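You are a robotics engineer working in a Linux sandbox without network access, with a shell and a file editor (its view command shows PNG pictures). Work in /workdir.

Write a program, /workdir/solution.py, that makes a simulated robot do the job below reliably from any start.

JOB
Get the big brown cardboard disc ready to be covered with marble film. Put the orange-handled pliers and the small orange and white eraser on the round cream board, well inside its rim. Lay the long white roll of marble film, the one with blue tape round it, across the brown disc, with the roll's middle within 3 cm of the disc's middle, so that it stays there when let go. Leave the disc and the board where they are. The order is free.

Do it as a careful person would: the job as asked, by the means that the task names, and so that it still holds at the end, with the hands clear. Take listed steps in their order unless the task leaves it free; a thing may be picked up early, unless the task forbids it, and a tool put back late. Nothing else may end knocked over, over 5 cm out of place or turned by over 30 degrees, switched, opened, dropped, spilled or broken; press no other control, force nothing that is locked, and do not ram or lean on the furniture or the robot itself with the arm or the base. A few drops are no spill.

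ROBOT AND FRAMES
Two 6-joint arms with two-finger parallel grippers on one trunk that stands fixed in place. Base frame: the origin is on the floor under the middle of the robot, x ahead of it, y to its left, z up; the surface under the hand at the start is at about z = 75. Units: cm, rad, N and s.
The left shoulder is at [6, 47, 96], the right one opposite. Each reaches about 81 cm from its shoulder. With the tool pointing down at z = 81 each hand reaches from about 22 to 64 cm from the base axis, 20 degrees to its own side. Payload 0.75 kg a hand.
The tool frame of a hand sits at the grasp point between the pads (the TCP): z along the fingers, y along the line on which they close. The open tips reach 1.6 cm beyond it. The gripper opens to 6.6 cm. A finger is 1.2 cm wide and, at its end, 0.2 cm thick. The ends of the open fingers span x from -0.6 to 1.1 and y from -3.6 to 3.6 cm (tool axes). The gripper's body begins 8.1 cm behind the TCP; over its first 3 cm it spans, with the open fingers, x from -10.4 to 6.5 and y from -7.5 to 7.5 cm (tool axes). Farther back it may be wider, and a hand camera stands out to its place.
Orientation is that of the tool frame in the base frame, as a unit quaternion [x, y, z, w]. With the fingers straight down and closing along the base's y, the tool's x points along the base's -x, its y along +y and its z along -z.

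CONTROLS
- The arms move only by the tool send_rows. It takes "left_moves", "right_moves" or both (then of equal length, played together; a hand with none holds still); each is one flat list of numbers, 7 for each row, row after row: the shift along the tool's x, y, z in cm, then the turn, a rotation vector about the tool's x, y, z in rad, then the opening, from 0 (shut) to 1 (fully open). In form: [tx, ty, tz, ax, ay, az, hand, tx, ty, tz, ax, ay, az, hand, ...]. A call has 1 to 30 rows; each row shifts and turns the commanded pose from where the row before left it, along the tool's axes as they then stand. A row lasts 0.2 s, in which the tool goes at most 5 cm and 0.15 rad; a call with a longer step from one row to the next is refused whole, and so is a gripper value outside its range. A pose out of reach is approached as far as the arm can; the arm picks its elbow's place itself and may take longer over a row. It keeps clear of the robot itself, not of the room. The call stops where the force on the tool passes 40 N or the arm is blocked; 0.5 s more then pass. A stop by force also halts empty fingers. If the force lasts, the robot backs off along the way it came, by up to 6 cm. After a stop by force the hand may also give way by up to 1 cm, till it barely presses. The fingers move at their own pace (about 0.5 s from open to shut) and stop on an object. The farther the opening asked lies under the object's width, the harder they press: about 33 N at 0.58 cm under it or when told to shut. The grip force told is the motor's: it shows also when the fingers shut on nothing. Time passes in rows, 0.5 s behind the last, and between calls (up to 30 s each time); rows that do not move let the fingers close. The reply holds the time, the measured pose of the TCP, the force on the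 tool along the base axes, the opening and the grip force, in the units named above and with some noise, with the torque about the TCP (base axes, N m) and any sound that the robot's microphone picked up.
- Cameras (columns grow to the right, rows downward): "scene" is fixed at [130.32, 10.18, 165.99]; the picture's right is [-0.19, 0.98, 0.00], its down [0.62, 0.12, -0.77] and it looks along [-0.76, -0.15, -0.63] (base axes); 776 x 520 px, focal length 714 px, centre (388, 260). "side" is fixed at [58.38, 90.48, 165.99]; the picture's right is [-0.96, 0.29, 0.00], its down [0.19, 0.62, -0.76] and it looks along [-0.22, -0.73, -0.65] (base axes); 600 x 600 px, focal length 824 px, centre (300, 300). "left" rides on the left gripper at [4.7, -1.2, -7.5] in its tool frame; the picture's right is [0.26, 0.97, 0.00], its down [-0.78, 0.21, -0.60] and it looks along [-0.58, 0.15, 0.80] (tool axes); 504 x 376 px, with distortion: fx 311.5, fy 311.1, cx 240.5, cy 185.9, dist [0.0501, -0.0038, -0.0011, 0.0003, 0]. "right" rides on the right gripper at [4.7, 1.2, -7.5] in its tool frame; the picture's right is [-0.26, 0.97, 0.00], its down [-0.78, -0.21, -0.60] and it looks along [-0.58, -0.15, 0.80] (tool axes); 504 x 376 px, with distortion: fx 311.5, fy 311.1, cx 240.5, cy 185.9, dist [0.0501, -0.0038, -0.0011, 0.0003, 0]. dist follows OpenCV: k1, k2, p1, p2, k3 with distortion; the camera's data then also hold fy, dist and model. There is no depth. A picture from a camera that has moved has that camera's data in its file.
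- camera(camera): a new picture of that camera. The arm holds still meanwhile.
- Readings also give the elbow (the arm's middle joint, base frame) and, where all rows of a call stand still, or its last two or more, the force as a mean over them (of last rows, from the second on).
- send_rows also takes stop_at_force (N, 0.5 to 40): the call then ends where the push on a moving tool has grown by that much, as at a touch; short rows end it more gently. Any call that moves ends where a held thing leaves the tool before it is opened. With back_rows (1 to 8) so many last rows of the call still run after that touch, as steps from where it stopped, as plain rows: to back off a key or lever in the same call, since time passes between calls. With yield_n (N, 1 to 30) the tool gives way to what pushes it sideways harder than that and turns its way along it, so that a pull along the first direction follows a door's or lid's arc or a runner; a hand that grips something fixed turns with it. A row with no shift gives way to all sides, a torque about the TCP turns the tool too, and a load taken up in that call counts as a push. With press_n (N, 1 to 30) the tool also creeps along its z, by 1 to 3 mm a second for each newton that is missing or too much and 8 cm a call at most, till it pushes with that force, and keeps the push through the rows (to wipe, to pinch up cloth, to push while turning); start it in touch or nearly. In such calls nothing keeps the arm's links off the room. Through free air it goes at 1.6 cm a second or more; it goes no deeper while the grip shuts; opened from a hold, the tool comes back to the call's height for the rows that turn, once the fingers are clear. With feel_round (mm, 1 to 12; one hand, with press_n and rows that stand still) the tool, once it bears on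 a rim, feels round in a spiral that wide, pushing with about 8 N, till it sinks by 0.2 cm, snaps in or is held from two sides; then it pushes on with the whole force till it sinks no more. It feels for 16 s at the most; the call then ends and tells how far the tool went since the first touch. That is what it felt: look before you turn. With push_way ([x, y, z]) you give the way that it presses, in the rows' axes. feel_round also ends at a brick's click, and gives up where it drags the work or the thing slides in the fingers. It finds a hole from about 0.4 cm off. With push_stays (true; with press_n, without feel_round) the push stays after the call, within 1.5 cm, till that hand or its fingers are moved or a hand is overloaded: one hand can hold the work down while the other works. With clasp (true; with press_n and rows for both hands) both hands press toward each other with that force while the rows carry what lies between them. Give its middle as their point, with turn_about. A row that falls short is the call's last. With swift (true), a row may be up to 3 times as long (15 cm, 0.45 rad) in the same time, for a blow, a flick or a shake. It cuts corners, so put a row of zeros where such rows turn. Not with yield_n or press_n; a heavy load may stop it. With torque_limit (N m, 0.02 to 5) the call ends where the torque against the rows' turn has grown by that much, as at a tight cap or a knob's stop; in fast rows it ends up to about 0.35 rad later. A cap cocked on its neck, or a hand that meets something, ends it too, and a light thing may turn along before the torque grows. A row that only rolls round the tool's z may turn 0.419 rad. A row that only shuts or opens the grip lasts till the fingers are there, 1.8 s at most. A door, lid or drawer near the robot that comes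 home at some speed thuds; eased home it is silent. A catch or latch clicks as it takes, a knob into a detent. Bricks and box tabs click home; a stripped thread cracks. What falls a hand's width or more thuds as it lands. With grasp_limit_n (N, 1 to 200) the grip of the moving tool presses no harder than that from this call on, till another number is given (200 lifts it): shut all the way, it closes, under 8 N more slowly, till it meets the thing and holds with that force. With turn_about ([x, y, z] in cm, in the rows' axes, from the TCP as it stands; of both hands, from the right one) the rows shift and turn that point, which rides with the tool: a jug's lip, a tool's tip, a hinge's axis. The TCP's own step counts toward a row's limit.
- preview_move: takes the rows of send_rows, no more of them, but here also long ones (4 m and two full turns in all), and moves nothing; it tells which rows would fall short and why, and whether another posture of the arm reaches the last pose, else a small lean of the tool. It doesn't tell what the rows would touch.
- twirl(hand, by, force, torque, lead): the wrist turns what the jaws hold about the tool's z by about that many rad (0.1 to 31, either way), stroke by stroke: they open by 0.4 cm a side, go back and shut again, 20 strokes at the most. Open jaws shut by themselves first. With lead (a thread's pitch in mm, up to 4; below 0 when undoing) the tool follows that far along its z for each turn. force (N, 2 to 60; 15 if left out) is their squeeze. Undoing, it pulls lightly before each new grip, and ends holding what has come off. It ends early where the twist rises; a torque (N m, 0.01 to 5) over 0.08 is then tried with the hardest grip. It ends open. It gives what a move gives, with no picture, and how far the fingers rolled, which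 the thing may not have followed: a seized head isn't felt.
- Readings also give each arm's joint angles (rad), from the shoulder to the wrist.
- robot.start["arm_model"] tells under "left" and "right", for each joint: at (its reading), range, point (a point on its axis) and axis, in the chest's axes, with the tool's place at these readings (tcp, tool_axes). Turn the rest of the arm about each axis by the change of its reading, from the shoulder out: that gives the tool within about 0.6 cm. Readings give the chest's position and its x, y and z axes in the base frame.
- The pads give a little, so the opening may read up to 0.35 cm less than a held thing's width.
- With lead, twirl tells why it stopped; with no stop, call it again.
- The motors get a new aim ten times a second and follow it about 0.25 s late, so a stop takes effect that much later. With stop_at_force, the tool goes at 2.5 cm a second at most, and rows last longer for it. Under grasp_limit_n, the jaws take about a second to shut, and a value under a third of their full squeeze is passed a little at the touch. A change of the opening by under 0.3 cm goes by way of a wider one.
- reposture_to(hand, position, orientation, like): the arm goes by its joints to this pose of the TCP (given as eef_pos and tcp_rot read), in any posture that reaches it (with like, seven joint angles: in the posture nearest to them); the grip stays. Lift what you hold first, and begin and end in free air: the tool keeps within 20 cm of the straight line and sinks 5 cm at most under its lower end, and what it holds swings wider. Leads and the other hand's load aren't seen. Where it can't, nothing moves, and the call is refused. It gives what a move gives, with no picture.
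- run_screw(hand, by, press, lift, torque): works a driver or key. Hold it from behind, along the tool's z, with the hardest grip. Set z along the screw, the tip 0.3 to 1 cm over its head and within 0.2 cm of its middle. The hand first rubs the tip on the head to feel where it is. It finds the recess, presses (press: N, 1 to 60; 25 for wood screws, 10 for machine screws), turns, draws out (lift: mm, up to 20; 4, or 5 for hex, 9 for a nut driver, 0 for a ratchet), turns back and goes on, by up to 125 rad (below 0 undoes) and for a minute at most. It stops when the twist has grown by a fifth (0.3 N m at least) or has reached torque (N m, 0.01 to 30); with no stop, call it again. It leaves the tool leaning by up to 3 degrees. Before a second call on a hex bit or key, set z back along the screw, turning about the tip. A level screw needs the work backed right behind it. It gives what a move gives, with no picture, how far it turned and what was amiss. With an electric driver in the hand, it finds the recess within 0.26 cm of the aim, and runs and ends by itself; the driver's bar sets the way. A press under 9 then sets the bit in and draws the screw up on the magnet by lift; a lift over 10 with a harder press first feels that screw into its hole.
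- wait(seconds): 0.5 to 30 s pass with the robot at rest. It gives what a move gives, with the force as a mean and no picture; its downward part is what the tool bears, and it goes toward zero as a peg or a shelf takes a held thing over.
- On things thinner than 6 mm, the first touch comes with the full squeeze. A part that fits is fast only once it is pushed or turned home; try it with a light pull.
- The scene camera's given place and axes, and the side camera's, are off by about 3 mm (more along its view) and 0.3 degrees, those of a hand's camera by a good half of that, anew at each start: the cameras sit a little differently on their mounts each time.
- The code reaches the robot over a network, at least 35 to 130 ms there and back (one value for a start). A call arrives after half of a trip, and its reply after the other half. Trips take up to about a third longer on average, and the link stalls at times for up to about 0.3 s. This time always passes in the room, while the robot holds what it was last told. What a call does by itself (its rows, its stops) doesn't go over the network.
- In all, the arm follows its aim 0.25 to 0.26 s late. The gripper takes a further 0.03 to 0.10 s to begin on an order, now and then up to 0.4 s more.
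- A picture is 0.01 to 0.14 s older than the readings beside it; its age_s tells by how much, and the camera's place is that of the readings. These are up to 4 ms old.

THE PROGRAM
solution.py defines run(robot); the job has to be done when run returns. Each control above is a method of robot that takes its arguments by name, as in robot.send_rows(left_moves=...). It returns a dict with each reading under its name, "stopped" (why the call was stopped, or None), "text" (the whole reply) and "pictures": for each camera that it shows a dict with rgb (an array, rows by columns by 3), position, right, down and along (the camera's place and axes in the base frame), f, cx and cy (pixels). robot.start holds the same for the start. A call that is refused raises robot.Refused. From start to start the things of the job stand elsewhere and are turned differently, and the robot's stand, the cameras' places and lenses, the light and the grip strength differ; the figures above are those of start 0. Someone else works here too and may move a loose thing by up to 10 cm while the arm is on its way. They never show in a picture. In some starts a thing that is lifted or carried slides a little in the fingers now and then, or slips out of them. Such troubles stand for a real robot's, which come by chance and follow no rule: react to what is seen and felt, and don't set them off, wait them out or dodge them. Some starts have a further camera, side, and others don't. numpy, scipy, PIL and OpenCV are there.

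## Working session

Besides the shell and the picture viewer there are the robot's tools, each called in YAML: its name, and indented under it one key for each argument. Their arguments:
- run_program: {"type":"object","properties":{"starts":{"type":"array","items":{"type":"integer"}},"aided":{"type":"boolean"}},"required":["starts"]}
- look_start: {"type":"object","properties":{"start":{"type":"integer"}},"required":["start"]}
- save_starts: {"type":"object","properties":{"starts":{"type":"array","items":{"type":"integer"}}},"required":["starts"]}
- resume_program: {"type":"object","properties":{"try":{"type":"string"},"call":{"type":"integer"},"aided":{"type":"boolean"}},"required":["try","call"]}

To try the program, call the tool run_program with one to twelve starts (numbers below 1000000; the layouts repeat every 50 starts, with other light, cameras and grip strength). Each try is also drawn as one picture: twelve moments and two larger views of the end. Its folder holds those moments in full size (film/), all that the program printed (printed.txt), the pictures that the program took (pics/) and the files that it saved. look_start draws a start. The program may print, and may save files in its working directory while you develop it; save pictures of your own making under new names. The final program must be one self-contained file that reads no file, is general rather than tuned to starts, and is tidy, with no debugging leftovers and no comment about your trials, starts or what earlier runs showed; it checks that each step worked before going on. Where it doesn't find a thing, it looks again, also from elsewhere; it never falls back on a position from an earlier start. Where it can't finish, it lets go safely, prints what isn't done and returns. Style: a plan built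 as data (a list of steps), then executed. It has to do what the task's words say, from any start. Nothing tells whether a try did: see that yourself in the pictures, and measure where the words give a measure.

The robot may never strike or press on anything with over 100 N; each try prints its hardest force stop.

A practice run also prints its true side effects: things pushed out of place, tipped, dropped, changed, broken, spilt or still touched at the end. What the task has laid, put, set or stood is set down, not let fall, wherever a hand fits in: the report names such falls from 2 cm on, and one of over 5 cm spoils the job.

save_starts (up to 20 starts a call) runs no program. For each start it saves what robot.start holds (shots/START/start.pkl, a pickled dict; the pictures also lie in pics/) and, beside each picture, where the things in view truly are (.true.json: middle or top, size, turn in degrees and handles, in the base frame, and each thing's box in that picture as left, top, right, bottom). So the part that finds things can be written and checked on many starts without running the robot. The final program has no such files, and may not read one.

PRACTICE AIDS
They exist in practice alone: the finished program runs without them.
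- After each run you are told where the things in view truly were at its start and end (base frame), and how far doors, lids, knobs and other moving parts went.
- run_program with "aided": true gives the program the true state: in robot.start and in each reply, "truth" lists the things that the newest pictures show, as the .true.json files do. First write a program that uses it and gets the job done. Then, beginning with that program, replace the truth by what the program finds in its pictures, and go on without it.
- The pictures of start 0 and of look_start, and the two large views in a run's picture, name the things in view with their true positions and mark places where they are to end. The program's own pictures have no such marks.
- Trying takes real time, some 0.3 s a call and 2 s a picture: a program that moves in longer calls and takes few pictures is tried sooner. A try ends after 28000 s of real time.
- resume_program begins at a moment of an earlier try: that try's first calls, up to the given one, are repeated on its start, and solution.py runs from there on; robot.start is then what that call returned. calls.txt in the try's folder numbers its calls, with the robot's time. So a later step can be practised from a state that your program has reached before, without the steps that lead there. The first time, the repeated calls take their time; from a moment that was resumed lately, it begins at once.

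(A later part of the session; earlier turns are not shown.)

View /workdir/pics/stuckp.png

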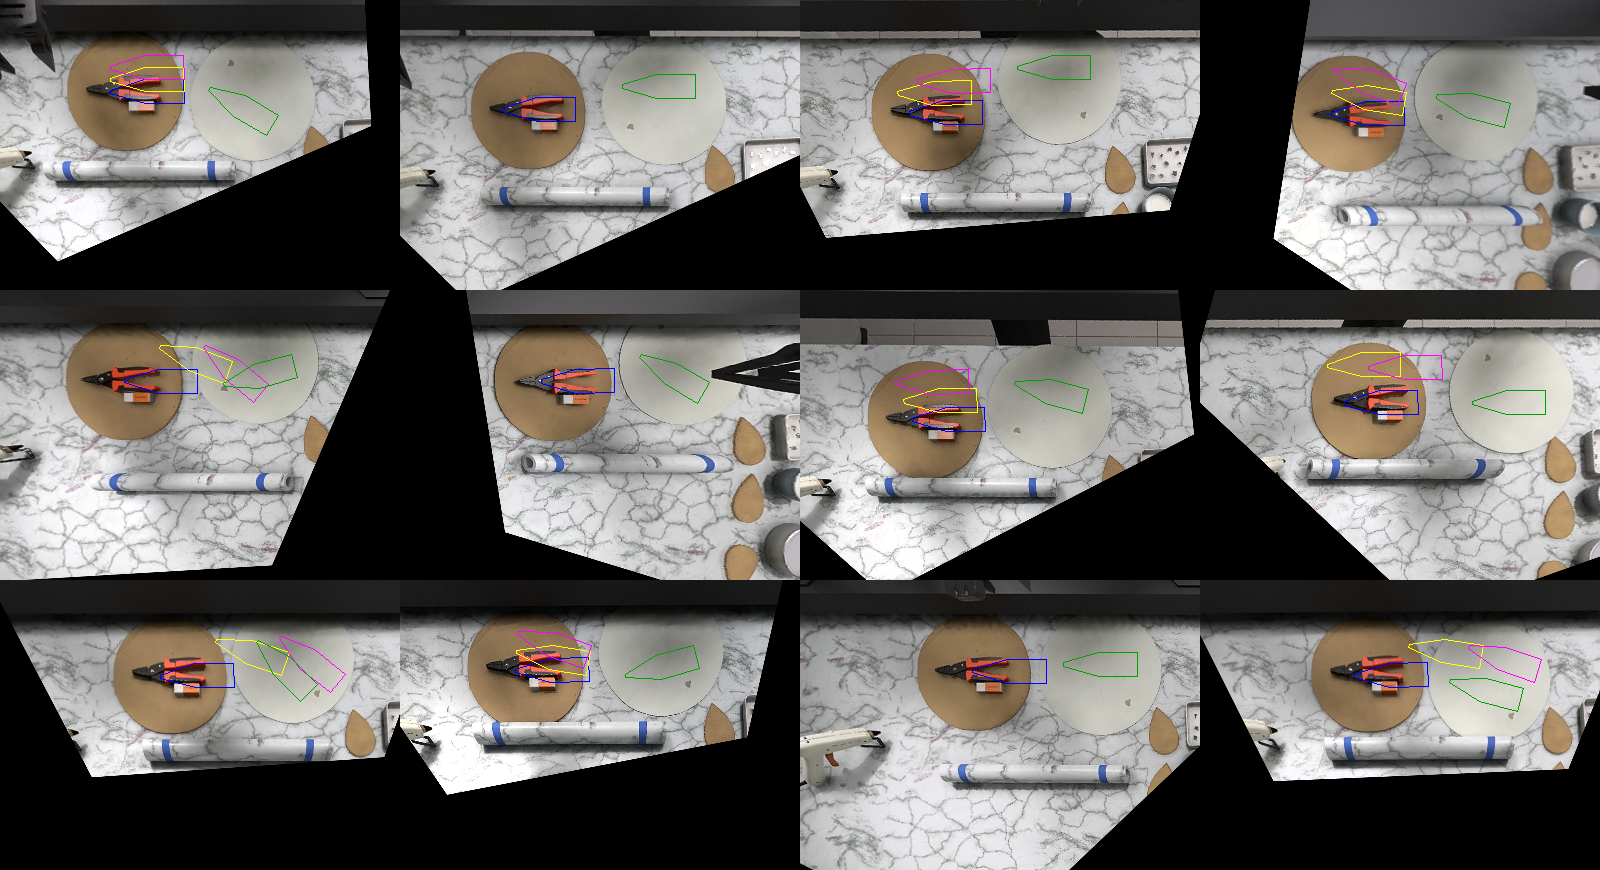

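```bash
cd /workdir && wc -l src/*.py && cat src/c_plan.py
```

```text
  421 src/a_vision.py
  217 src/b_arm.py
  366 src/c_plan.py
  282 src/d_job.py
   55 src/x_exp1.py
   25 src/x_exp2.py
   27 src/x_exp3.py
   51 src/z_dev.py
 1444 total


# ---------------------------------------------------------------- the plan

@dataclass(frozen=True)
class Hold:
    """A place where the fingers can take a thing."""
    along: float            # from the thing's middle
    widths: tuple           # least, usual and greatest finger gap of a good hold
    shut_to: float = 0.0    # fingers that stop short do not squeeze a round thing away if it slips

    @property
    def open_to(self):
        return min(self.widths[1] + 2.4, FULL_GAP)

    @property
    def fingers(self):
        """Where the open fingers stand beside the thing."""
        side = self.open_to / 2 + 0.3
        return np.array(list(product(self.along + np.array([-1.0, 0, 1.0]), (-side, side))))


@dataclass(frozen=True)
class Step:
    """Lay a thing on one of the two round mats."""
    thing: Thing
    onto: Thing
    aim_within: float       # how far from the mat's middle the thing's middle may be aimed ...
    done_within: float      # ... and how far from it it may end
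    hold: Hold              # where the thing hangs level in the fingers
    tip_clearance: float    # height of the fingertips over the thing's underside
    margin: float           # room wanted round it
    leans: tuple            # degrees; a leaning hand reaches farther
    banks: tuple = (0,)
    drags: tuple = ()       # further holds, only good for drawing the thing along the table
    must_leave: tuple = ()  # things that have to be off the mat first

    def __str__(self):
        return f"{self.thing.name} onto the {self.onto.name}"


ROLL_HOLD = Hold(0.0, (3.85, 4.2, 4.6), shut_to=3.45)
PLAN = [
    Step(PLIERS, onto=BOARD, aim_within=4.2, done_within=6.0, hold=Hold(-0.2, (4.9, 5.9, 6.3)),
         tip_clearance=0.25, margin=1.8, leans=(0, 10, 18, 25),
         drags=(Hold(-4.8, (1.5, 2.3, 3.5)), Hold(5.5, (4.6, 5.8, 6.3)))),
    Step(ERASER, onto=BOARD, aim_within=4.6, done_within=5.7, hold=Hold(0.0, (0.8, 2.2, 2.7)),
         tip_clearance=0.25, margin=1.6, leans=(0, 10, 18, 25)),
    Step(ROLL, onto=DISC, aim_within=0.0, done_within=1.8, hold=ROLL_HOLD,
         tip_clearance=0.4, margin=3.2, leans=(0, 10, 20, 29), banks=(0, -8, 8, -15, 15),
         drags=tuple(replace(ROLL_HOLD, along=along) for along in (-18, -13, -8, 8, 13, 18)),
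         must_leave=(PLIERS, ERASER)),
]


# ---------------------------------------------------------------- what is in the way

HAZARD_STEP = 0.4


def crowding(room, wanted):
    return 20 * np.maximum(1 - room / wanted, 0) ** 2


def cell_index(points):
    shape = np.diff(TABLE_AREA)[::2] // HAZARD_STEP
    index = np.round((points - TABLE_AREA[::2]) / HAZARD_STEP).clip(0, shape - 1).astype(int)
    return index[..., 0], index[..., 1]


class Surroundings:
    """Where clutter stands on the table and where no camera has looked, from the first views that show it."""

    def __init__(self, views, places):
        self.cells = grid(TABLE_AREA, HAZARD_STEP)
        self.unseen = self.cells[..., 0] > PLATE_FRONT + 4
        clutter, free = np.zeros_like(self.unseen), np.ones_like(self.unseen)
        for thing, spot in places.items():
            free &= thing.distance(spot, self.cells) > (1.5 if thing in MATS else 0.5)
        for view in views:
            rgb, seen = view.top(TABLE_AREA, HAZARD_STEP, TABLE_Z)
            bright = rgb.max(axis=2)
            yellowish = blur(rgb[..., 1] - 1.07 * rgb[..., 2], 1.0) > 0
            odd = seen & free & self.unseen & ((bright < 0.3) | (rgb.min(axis=2) < 0.62 * bright) | yellowish)
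            _, labels, stats, _ = cv2.connectedComponentsWithStats(np.uint8(odd))
            points = self.cells[odd & (stats[labels, cv2.CC_STAT_AREA] >= 6)]
            for height in np.arange(0, 4.1, 0.25):      # one picture does not tell how high they are
                share = height / (view.position[2] - TABLE_Z)
                clutter[cell_index(points + share * (view.position[:2] - points))] = True
            self.unseen &= bright == 0
        self.hazard = np.maximum(crowding(self.distance_to(clutter & free), 4.5),
                                 0.05 * crowding(self.distance_to(self.unseen), 4.0))
        table = np.zeros(free.shape, np.uint8)          # between things that lie on it, there surely is table
        if not free.all():
            cv2.fillConvexPoly(table, cv2.convexHull(np.int32(np.argwhere(~free)[:, ::-1])), 1)
        self.brink = 0.3 * crowding(self.distance_to(table == 0), 11.0)

    @staticmethod
    def distance_to(mask):
        outside, inside = (cv2.distanceTransform(np.uint8(m), cv2.DIST_L2, 5).clip(0, 99) for m in (~mask, mask))
        return HAZARD_STEP * (outside - inside)

    def unseen_near(self, point, radius):
        return self.cells[self.unseen & (length(self.cells - point) < radius)]

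    def cost(self, points):
        """The cost of bringing each set of points so near to clutter or to ground that is out of sight."""
        return self.hazard[cell_index(points)].max(axis=-1)

    def brink_cost(self, spots):
        return self.brink[cell_index(spots.xy)]


# ---------------------------------------------------------------- how to do a step

CARRY_HEIGHT = 2.7          # low, so that a thing that slips out hardly falls
CROSSING_HEIGHT = 3.7       # where the way passes over another thing
RELAY_COST = 4.0            # of setting a thing down on the way, to take it again from nearer by
MAX_STRAIN = 1.15


def strain_cost(strain):
    return np.where(strain < MAX_STRAIN, 1.5 * strain ** 2 + 40 * np.maximum(strain - 1, 0), np.inf)


def swing_cost(thing, angle):
    angle = np.abs(wrap(angle))
    return 0.04 * thing.radius * angle * (1 + angle)


def all_spots(points, yaws):
    return Spot(np.repeat(points, len(yaws), axis=0), np.tile(yaws, len(points)))


def leg(start, end, count):
    """Spots on the way from one spot to another, closer together at both ends."""
    share = 0.5 - 0.5 * np.cos(np.linspace(0, np.pi, count + 1))
    return Spot(start.xy + np.outer(share, end.xy - start.xy), start.yaw + share * wrap(end.yaw - start.yaw))


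@dataclass
class Grip:
    """A way for a hand to hold a step's thing."""
    arm: Arm
    step: Step
    hold: Hold
    flip: float
    lean: float
    bank: float
    failures: int = 0

    @property
    def drags(self):
        return self.hold is not self.step.hold

    @property
    def plain(self):
        return not self.drags and abs(self.bank) < 0.2

    @property
    def cost(self):
        off_balance = abs(self.hold.along) / self.step.thing.radius
        return 3.0 * self.lean ** 2 + 50 * self.bank ** 2 + 1.1 * off_balance + 0.3 * self.failures ** 3

    def pose(self, spot, floor):
        """The tool's pose with the fingers astride the thing and their lowest corner on the floor."""
        turn = tool_turn(spot.yaw + self.flip, self.lean, self.bank)
        depth = ((1.6 * np.cos(self.lean) + 0.6 * np.sin(self.lean)) * np.cos(self.bank)
                 + 3.5 * abs(np.sin(self.bank)))
        middle = at_height(spot.to_table([(self.hold.along, 0)])[..., 0, :], floor + self.step.thing.height / 2)
        middle, down = middle - turn.apply([0.25, 0, 0]), turn.apply(UP)
        return middle + down * ((floor + depth - middle[..., 2]) / down[..., 2])[..., None], turn


def all_grips(step, arms):
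    ways = product(arms, (step.hold, *step.drags), (0, np.pi), np.radians(step.leans), np.radians(step.banks))
    return [Grip(arm, step, hold, flip, lean, bank) for arm, hold, flip, lean, bank in ways]


def covered(step, spots):
    """Points that the thing and the fingers take up when it is set down at the spots."""
    return spots.to_table(np.vstack([step.thing.footprint, step.hold.fingers]))


@dataclass
class Transfer:
    """One pick and place: the grip, the spots it passes (first, via, last) and the height of the carry."""
    grip: Grip
    route: list
    lift: float


@dataclass
class Planner:
    """Finds the cheapest transfer for a step, given where everything was last seen."""
    arms: list
    grips: dict
    places: dict
    surroundings: Surroundings

    @property
    def plate_front(self):
        return PLATE_FRONT + np.mean([arm.error_shift[0] for arm in self.arms])

    def floor(self, points):
        return TABLE_Z + np.max([mat.height * (length(points - self.places[mat].xy) < mat.radius)
                                 for mat in MATS if mat in self.places], axis=0)

    def pose(self, grip, spot):
        return grip.pose(spot, self.floor(spot.to_table(grip.hold.fingers)).max(axis=-1))

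    def room(self, step, points, things=LOOSE):
        """The least distance from each set of points to any thing but the step's own."""
        others = [thing for thing in things if thing in self.places and thing is not step.thing]
        return np.min([np.full(points.shape[:-2], 99.0)]
                      + [thing.distance(self.places[thing], points).min(axis=-1) for thing in others], axis=0)

    def lies_on(self, thing, mat):
        return mat.distance(self.places[mat], self.places[thing].to_table(thing.footprint)).min() < 0

    def trailing_cost(self, step, points):
        """The cost of what a thing that trails on the table would run into: other things, and the mats' edges."""
        edges = tuple(mat for mat in MATS if mat in self.places and not self.lies_on(step.thing, mat))
        return crowding(self.room(step, points, LOOSE + edges), 1.5)

    def hazard(self, step, points):
        off_plate = points[..., 0].min(axis=-1) - self.plate_front
        return self.surroundings.cost(points) + np.minimum(crowding(off_plate, step.margin + 0.8), 30)

    def reach_cost(self, grip, spots):
        position, turn = self.pose(grip, spots)
        corners = np.stack([position + turn.apply(corner) for corner in HAND_CORNERS], axis=-2)
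        return (strain_cost(grip.arm.strain(position, turn))
                + 0.15 * np.minimum(self.surroundings.cost(corners[..., :2]), 20))

    def take_cost(self, grip):
        """The cost of taking the thing with this grip where it lies now."""
        spot = self.places[grip.step.thing]
        room = self.room(grip.step, spot.to_table(grip.hold.fingers))
        return 1.5 * self.reach_cost(grip, spot) + 0.2 * crowding(room, 0.5) if room > -0.3 else np.inf

    def spot_cost(self, step, spots):
        points = covered(step, spots)
        room = self.room(step, points)
        return np.where(room > 0.3, self.hazard(step, points) + crowding(room, step.margin), np.inf)

    def goals(self, step):
        """Spots where the step would be done, and what each costs."""
        middle = self.places[step.onto].xy
        offsets = np.vstack([[0, 0], *(r * circle(1.0)[::3] for r in np.arange(step.aim_within, 1, -0.7))])
        spots = all_spots(middle + offsets, np.radians(np.arange(0, 360, 15 if step.aim_within else 4)))
        cost = self.spot_cost(step, spots)
        if step.aim_within:
            off_rim = step.onto.radius - length(spots.to_table(step.thing.outline) - middle).max(axis=-1)
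            cost += (length(spots.xy - middle) / step.aim_within) ** 2 + crowding(off_rim, 4.5)
        return spots, cost

    def has_room(self, step):
        return np.isfinite(self.goals(step)[1]).any()

    def relays(self, step):
        """Spots on the way to the mat where the thing could be set down for another grip, and their costs."""
        start, middle = self.places[step.thing], self.places[step.onto].xy
        points = grid(around([start.xy, middle], 8), 2).reshape(-1, 2)
        turns = np.arange(-3, 4) * (10 if step.thing is ROLL else 20)
        spots = all_spots(points[length(points - start.xy) > 3], start.yaw + np.radians(turns))
        footprint = spots.to_table(step.thing.footprint)
        if step.thing is ROLL:
            unsafe = crowding(self.room(step, footprint, MATS), 2.0)
        else:
            unsafe = 4 * np.ptp(self.floor(footprint), axis=1) + 2 * self.surroundings.brink_cost(spots)
        cramped = 1.5 * ramp(spots.xy[:, 0] - self.plate_front, 16, 8)
        way_on = np.max([self.surroundings.cost(footprint + share * (middle - spots.xy)[:, None])
                         for share in np.linspace(0.1, 0.8, 8)], axis=0)
        return spots, self.spot_cost(step, spots) + unsafe + cramped + 0.7 * way_on

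    def onward_cost(self, grip, relays, goals, goal_cost):
        """The cost of finishing with this grip from each of the spots on the way."""
        yaws, which = np.unique(relays.yaw, return_inverse=True)
        finish = self.reach_cost(grip, goals) + goal_cost + swing_cost(grip.step.thing, goals.yaw - yaws[:, None])
        return grip.cost + self.reach_cost(grip, relays) + finish.min(axis=1)[which]

    def best_route(self, grip, end):
        """The cheapest way to a spot, straight or round a corner, as (cost, transfer)."""
        step, start = grip.step, self.places[grip.step.thing]
        halfway, sideways = leg(start, end, 2)[1], heading(bearing(end.xy - start.xy) + np.pi / 2)
        options = []
        for aside, yaw in product((0, -4, 4, -9, 9), (halfway.yaw, start.yaw, end.yaw)):
            via = Spot(halfway.xy + aside * sideways, yaw)
            legs = leg(start, via, 10), leg(via, end, 10)
            spots = Spot(np.vstack([part.xy for part in legs]), np.hstack([part.yaw for part in legs]))
            points = spots.to_table(step.thing.footprint)
            danger, room = self.hazard(step, points), self.room(step, points)
            lift = CARRY_HEIGHT if room.min() > 0.7 * step.margin else CROSSING_HEIGHT
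            if grip.drags:
                danger += self.trailing_cost(step, points)
            elif step.thing is not ROLL:
                danger += crowding(self.room(step, points, [ROLL]), 1.5) + self.surroundings.brink_cost(spots)
            position, turn = self.pose(grip, spots)
            strain = grip.arm.strain(position + lift * UP, turn)
            near = ramp(room, step.margin, -1)
            cost = (danger.mean() + 0.5 * danger.max() + step.margin * (1.2 * near.max() + 2 * near.mean())
                    + 0.04 * abs(aside) + 0.1 * (yaw != halfway.yaw)
                    + 40 * max(strain.max() - max(1, strain[0]), 0))
            options.append((cost, Transfer(grip, [start, via, end], lift)))
        return min(options, key=lambda option: option[0])

    def wishes(self, step, leaving):
        """The ground that another step's goals cover, and their costs once some things have moved on."""
        cleared = replace(self, places={t: spot for t, spot in self.places.items() if t not in leaving})
        spots, cost = cleared.goals(step)
        cost += np.min([self.reach_cost(grip, spots) + grip.cost + min(self.take_cost(grip), RELAY_COST)
                        for grip in self.grips[step] if grip.plain], axis=0)
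        cost = np.minimum(cost, 1e3)
        good = cost < cost.min() + 20
        return covered(step, spots[good]), cost[good] - cost.min(), step.margin

    @staticmethod
    def room_left(step, spot, wishes):
        """What the other steps would cost, with this step's thing at a spot."""
        return sum(np.min(cost + crowding(step.thing.distance(spot, points).min(axis=-1), margin))
                   for points, cost, margin in wishes)

    def plan(self, step, open_steps, moves_made):
        """A transfer to the step's goal or to a spot on the way; None if no grip takes the thing."""
        start, grips = self.places[step.thing], self.grips[step]
        (goals, goal_cost), (relays, relay_cost) = self.goals(step), self.relays(step)
        onward = np.min([self.onward_cost(grip, relays, goals, goal_cost) for grip in grips if grip.plain], axis=0)
        by_another = min(onward.min(), 50) + RELAY_COST + 0.2 * length(relays.xy - self.places[step.onto].xy)
        relay_cost += RELAY_COST * (1 + moves_made ** 2) + np.minimum(onward, by_another)
        here, there = start.to_table(step.thing.footprint), relays.to_table(step.thing.footprint)
        drag_cost = relay_cost + 0.5 * length(relays.xy - start.xy) / step.thing.radius + np.max(
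            [self.trailing_cost(step, here + share * (there - here)) for share in np.linspace(0.2, 1, 5)], axis=0)
        options = []
        for grip in grips:
            take = self.take_cost(grip) + grip.cost
            if take == np.inf:
                continue
            for spots, cost in [(relays, drag_cost)] if grip.drags else [(relays, relay_cost), (goals, goal_cost)]:
                total = take + cost + self.reach_cost(grip, spots) + swing_cost(step.thing, spots.yaw - start.yaw)
                options += [(total[k], grip, spots[k]) for k in np.argsort(total)[:120] if total[k] < np.inf]
        leaving = [other.thing for other in open_steps]
        wishes = [self.wishes(other, leaving) for other in open_steps
                  if other is not step and {other.thing, other.onto} <= set(self.places)]
        options.sort(key=lambda option: option[0])
        options = [(cost + self.room_left(step, end, wishes), grip, end) for cost, grip, end in options[:800]]
        best_cost, best = np.inf, None
        for cost, grip, end in sorted(options, key=lambda option: option[0])[:150]:
            if cost < best_cost:
                extra, transfer = self.best_route(grip, end)
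                if cost + extra < best_cost:
                    best_cost, best = cost + extra, transfer
        return best

    def rake(self, step):
        """For a thing too near the base plate: an arm, and its pose with the fingertips behind the thing."""
        spot = self.places[step.thing]
        edge = spot.to_table(step.thing.footprint)
        behind = np.array([edge[np.abs(edge[:, 1] - spot.xy[1]) < 3.0, 0].min() - 1.7, spot.xy[1]])
        position = at_height(behind, self.floor(behind) + 1.8)
        options = [(arm.strain(position, turn), arm, turn) for arm in self.arms
                   for lean in np.radians([15, 22, 29]) for turn in (tool_turn(0, -lean), tool_turn(np.pi, lean))]
        strain, arm, turn = min(options, key=lambda option: option[0])
        if strain > MAX_STRAIN or spot.xy[0] > self.plate_front + 11:
            raise StepFailed(f"no hand reaches the {step.thing.name}")
        return arm, position, turn
```

```bash
cd /workdir && cat src/d_job.py
```

```text
# ---------------------------------------------------------------- doing it

MAX_ROUNDS = 32
STRAY = 14.0                # how far from its known way a thing is looked for at first
RAKE_LENGTH = 7.0
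SEARCH_POINTS = ((35, -15), (35, 15), (58, -15), (58, 15))


class Job:
    def __init__(self, robot, plan):
        self.robot, self.plan = robot, plan
        self.arms = [Arm(robot, "left"), Arm(robot, "right")]
        self.grips = {step: all_grips(step, self.arms) for step in plan}
        self.places, self.trails, self.overviews, self.surroundings = {}, {}, [], None
        self.moves, self.misses, self.to_move = Counter(), Counter(), set()
        self.pattern = veins(View(robot.start["pictures"]["scene"]))[0]
        for arm in self.arms:
            arm.calibrate(arm.placed(robot.start["pictures"][arm.name]), self.pattern, doubt_shift=1.5)

    # ------------------------------------------------------------ looking

    def picture(self, camera):
        return View(self.robot.camera(camera=camera)["pictures"][camera])

    def overview(self, point):
        """A picture of the table round a point, from high up with the nearer hand."""
        arm = min(self.arms, key=lambda arm: length(point - arm.shoulder[:2]))
        way = point - arm.shoulder[:2]
        inward = -np.sign(arm.shoulder[1])
        facing = inward * np.clip(inward * bearing(way), 0.1, 1.4)
        place = arm.shoulder[:2] + np.clip(length(way) - 10, 28, 42) * heading(facing)
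        arm.swing_to(at_height(place, TABLE_Z + 28), tool_turn(facing))
        view = arm.calibrate(arm.look(), self.pattern)
        arm.park()
        return view

    def further_views(self):
        """Views from elsewhere, for things that the scene camera does not show."""
        if "side" in self.robot.start["pictures"]:
            view = self.picture("side")
            register(view, self.pattern, view.position, 0.02, 1.0)
            yield view
        for thing in LOOSE + MATS:
            for point in self.trails.get(thing, SEARCH_POINTS):
                if thing not in self.places:
                    yield self.overview(np.array(point, float))

    def find_things(self, view):
        for group, min_share in ((LOOSE, 0.6), (MATS, 0.15)):
            for thing in group:
                margin = thing.radius + STRAY * (1 + self.misses[thing])
                area = around(self.trails[thing], margin) if thing in self.trails else TABLE_AREA
                spot = self.places.get(thing) or locate(thing, view, min_share, area)
                if spot:
                    self.places[thing], self.trails[thing] = spot, [spot.xy]
            for thing in set(group) & set(self.places):
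                view.leave_out(thing, self.places[thing])
        return len(self.places) == len(LOOSE + MATS)

    def survey(self):
        """With the hands out of the way, find everything anew and see what stands round it."""
        for arm in self.arms:
            arm.park()
        scene, self.places = self.picture("scene"), {}
        complete = self.find_things(scene)
        self.pattern = veins(scene)[0]
        if not complete:
            any(self.find_things(view) for view in self.further_views())
        self.misses = Counter({thing: self.misses[thing] + 1 for thing in LOOSE + MATS if thing not in self.places})
        self.surroundings = Surroundings([scene, *self.overviews], self.places)
        if DISC in self.places and not self.overviews:
            unseen = self.surroundings.unseen_near(self.places[DISC].xy, ROLL.radius + 9)
            if len(unseen):
                self.overviews.append(self.overview(unseen.mean(axis=0)))
                self.find_things(self.overviews[-1])
                self.surroundings = Surroundings([scene, *self.overviews], self.places)

    def lies_on(self, thing, mat):
        return mat.distance(self.places[mat], self.places[thing].to_table(thing.footprint)).min() < 0

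    def neighbours(self, thing, within):
        points = self.places[thing].to_table(thing.footprint)
        return {other for other in LOOSE if other in self.places and other is not thing
                and other.distance(self.places[other], points).min() < within}

    def is_done(self, step):
        if not {step.thing, step.onto} <= set(self.places) or step.thing in self.to_move:
            return False
        spot, middle = self.places[step.thing], self.places[step.onto].xy
        off_rim = step.onto.radius - length(spot.to_table(step.thing.outline) - middle).max()
        return (length(spot.xy - middle) <= step.done_within and (off_rim > 1.8 or not step.aim_within)
                and not self.neighbours(step.thing, -1.0))

    def can_begin(self, step):
        if not {step.thing, step.onto} <= set(self.places):
            return False
        return step.thing in self.to_move or not any(
            self.lies_on(thing, step.onto) for thing in step.must_leave if thing in self.places)

    def recheck(self, thing, spot, view):
        """The thing's spot as the hand's camera sees it from near by."""
        if thing is ROLL:
            found = refine(thing, [view, self.picture("scene")], spot, 0.25)
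        else:
            found = (refine(thing, [view], spot, 0.25)
                     or locate(thing, view, 0.25, around([spot.xy], thing.radius + 4)))
        if found:
            found.yaw = spot.yaw + wrap(found.yaw - spot.yaw, thing.period)
        if not found or length(found.to_table(thing.outline) - spot.to_table(thing.outline)).max() > 2.5:
            raise StepFailed(f"the {thing.name} did not show at the expected place")
        return found

    # ------------------------------------------------------------ handling

    def approach(self, planner, transfer):
        """Bring the open hand just over the thing, looking as it goes."""
        grip, thing = transfer.grip, transfer.grip.step.thing
        arm, spot = grip.arm, transfer.route[0]
        position, turn = planner.pose(grip, spot)
        back = -turn.apply(UP)
        arm.set_gap(FULL_GAP)
        arm.swing_to(position + 17.0 * back, turn)
        arm.calibrate(arm.look(), self.pattern)
        arm.settle(position + 9.0 * back, turn)
        spot = self.recheck(thing, spot, arm.calibrate(arm.look(), self.pattern))
        position, turn = planner.pose(grip, spot)
        if max(arm.strain(position, turn), arm.strain(*planner.pose(grip, transfer.route[-1]))) > MAX_STRAIN + 0.1:
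            raise StepFailed(f"the {arm.name} arm does not reach as far as was planned")
        arm.move(position + 5.5 * UP, turn, 1.0)
        arm.move(position + max(3.2, thing.height + 0.5) * UP, turn, 0.7)
        transfer.route[0] = self.recheck(thing, spot, arm.look())

    def take(self, planner, transfer):
        """Feel for the surface and shut the fingers just over it."""
        grip, step, arm = transfer.grip, transfer.grip.step, transfer.grip.arm
        position, turn = planner.pose(grip, transfer.route[0])
        arm.set_gap(grip.hold.open_to)
        for aside in (0, 0.35, -0.35):
            aim = position + aside * turn.apply([0, 1, 0])
            arm.move(aim + 2.5 * UP, turn, 0.6)
            surface = arm.touch_down(aim, turn, 1.9)
            if surface < 0.7:
                break
            arm.rise(2.5 - surface, 0.6)
        else:
            arm.error_shift = arm.error_shift - 0.25 * UP
            raise StepFailed(f"a finger met something beside the {step.thing.name}")
        arm.ease_up(step.tip_clearance)
        arm.set_gap(grip.hold.shut_to, rows=6)
        arm.set_gap(grip.hold.shut_to)
        if not self.holds(grip):
            arm.set_gap(grip.hold.open_to, rows=4)
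            raise StepFailed(f"the fingers missed the {step.thing.name}")
        arm.error_shift = arm.error_shift - surface * UP

    @staticmethod
    def holds(grip):
        return grip.arm.squeezes() and grip.hold.widths[0] <= grip.arm.gap() <= grip.hold.widths[2]

    def carry(self, grip, route, lift):
        """Lift the thing and carry it level through the spots of a route."""
        arm, step = grip.arm, grip.step
        level = TABLE_Z + lift + step.tip_clearance
        arm.settle(*grip.pose(route[0], level), 0.4, tolerance=0.4)
        for start, end in zip(route, route[1:]):
            if not self.holds(grip):
                raise StepFailed(f"the {step.thing.name} slipped")
            sweep = length(end.to_table(step.thing.outline) - start.to_table(step.thing.outline)).max()
            arm.follow(arm.joints(*arm.as_read(*grip.pose(leg(start, end, 2 + int(sweep))[1:], level))))

    def set_down(self, planner, grip, spot):
        """Lower the thing till it bears, then open the fingers slowly and only a little."""
        arm, step = grip.arm, grip.step
        position, turn = planner.pose(grip, spot)
        position = position + step.tip_clearance * UP
        arm.settle(position + 2.2 * UP, turn, 0.6, tolerance=0.4)
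        arm.touch_down(position, turn, 1.6)
        arm.rise(0.12, 1.0)
        arm.set_gap(max(arm.gap(), grip.hold.widths[0]) + 1.4, rows=10)

    def perform(self, planner, transfer):
        grip, thing = transfer.grip, transfer.grip.step.thing
        self.trails[thing] = [spot.xy for spot in reversed(transfer.route)]
        try:
            self.approach(planner, transfer)
            self.take(planner, transfer)
            self.to_move.add(thing)             # wherever it might fall, it has yet to be set down
            self.carry(grip, transfer.route, transfer.lift)
            self.set_down(planner, grip, transfer.route[-1])
            self.to_move.discard(thing)
        except StepFailed:
            for other in self.grips[grip.step]:
                other.failures += other.arm is grip.arm and other.hold is grip.hold
            self.let_go(planner, transfer)
            raise

    def let_go(self, planner, transfer):
        """After a mishap, set down whatever is still between the fingers, if it can be where it was taken."""
        grip, arm = transfer.grip, transfer.grip.arm
        if not arm.squeezes():
            return
        position, turn = arm.pose()
        yaw = bearing(turn.apply([0, 1, 0])) - np.pi / 2 - grip.flip
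        spot = Spot(position[:2] - grip.hold.along * heading(yaw), yaw)
        try:
            if self.holds(grip):
                self.carry(grip, [spot, transfer.route[0]], transfer.lift)
                spot = transfer.route[0]
            self.set_down(planner, grip, spot)
        except StepFailed:
            arm.set_gap(arm.gap() + 1.4, rows=10)

    def rake_out(self, planner, step):
        """Draw a thing away from the base plate with the half-open fingers."""
        arm, position, turn = planner.rake(step)
        back = -turn.apply(UP)
        arm.set_gap(2.0)
        arm.swing_to(position + (4.0, 0, 0) + 15.0 * back, turn)
        arm.calibrate(arm.look(), self.pattern)
        arm.settle(position + 4.0 * back, turn, 0.8)
        arm.touch_down(position, turn, 1.9)
        arm.ease_up(0.4)
        arm.move(arm.pose()[0] + (RAKE_LENGTH, 0, 0), turn, 0.4)
        arm.move(arm.pose()[0] - (1.0, 0, 0), turn, 0.4)

    # ------------------------------------------------------------ the executor

    def work_on(self, step, open_steps):
        planner = Planner(self.arms, self.grips, self.places, self.surroundings)
        self.to_move.discard(step.thing)
        if not planner.has_room(step):
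            self.to_move |= {other for other in LOOSE if other in self.places and self.lies_on(other, step.onto)}
            raise StepFailed(f"there is no room for the {step.thing.name}")
        transfer = planner.plan(step, open_steps, self.moves[step])
        if transfer:
            print(f"{step}: {transfer.grip.arm.name} hand, from {transfer.route[0]} to {transfer.route[-1]}")
            self.perform(planner, transfer)
            self.moves[step] += 1
        elif self.neighbours(step.thing, 1.8):
            self.to_move |= self.neighbours(step.thing, 1.8)
            raise StepFailed(f"there is no room for the fingers beside the {step.thing.name}")
        else:
            print(f"{step}: no grip takes it at {self.places[step.thing]}")
            self.rake_out(planner, step)

    def open_steps(self):
        self.survey()
        return [step for step in self.plan if not self.is_done(step)]

    def execute(self):
        """Work till two fresh looks, some seconds apart, show every step done; returns the steps that are not."""
        failures, open_steps = Counter(), self.plan
        for rounds_left in range(MAX_ROUNDS, -1, -1):
            step = None
            try:
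                open_steps = self.open_steps()
                if not open_steps:
                    self.robot.wait(seconds=4.0)
                    open_steps = self.open_steps()
                if not open_steps or not rounds_left:
                    break
                step = min(filter(self.can_begin, open_steps), default=None,
                           key=lambda s: (failures[s] // 3, s.thing not in self.to_move))
                if step is None:
                    raise StepFailed("not everything was found")
                self.work_on(step, open_steps)
            except StepFailed as failure:
                failures[step] += 1
                print(f"Looking again, because {failure}.")
                if failures[None] > 3:
                    break
        return open_steps


def run(robot):
    left_over = Job(robot, PLAN).execute()
    for step in left_over:
        print(f"Not done: {step}.")
    if not left_over:
        print("All steps are done.")
```

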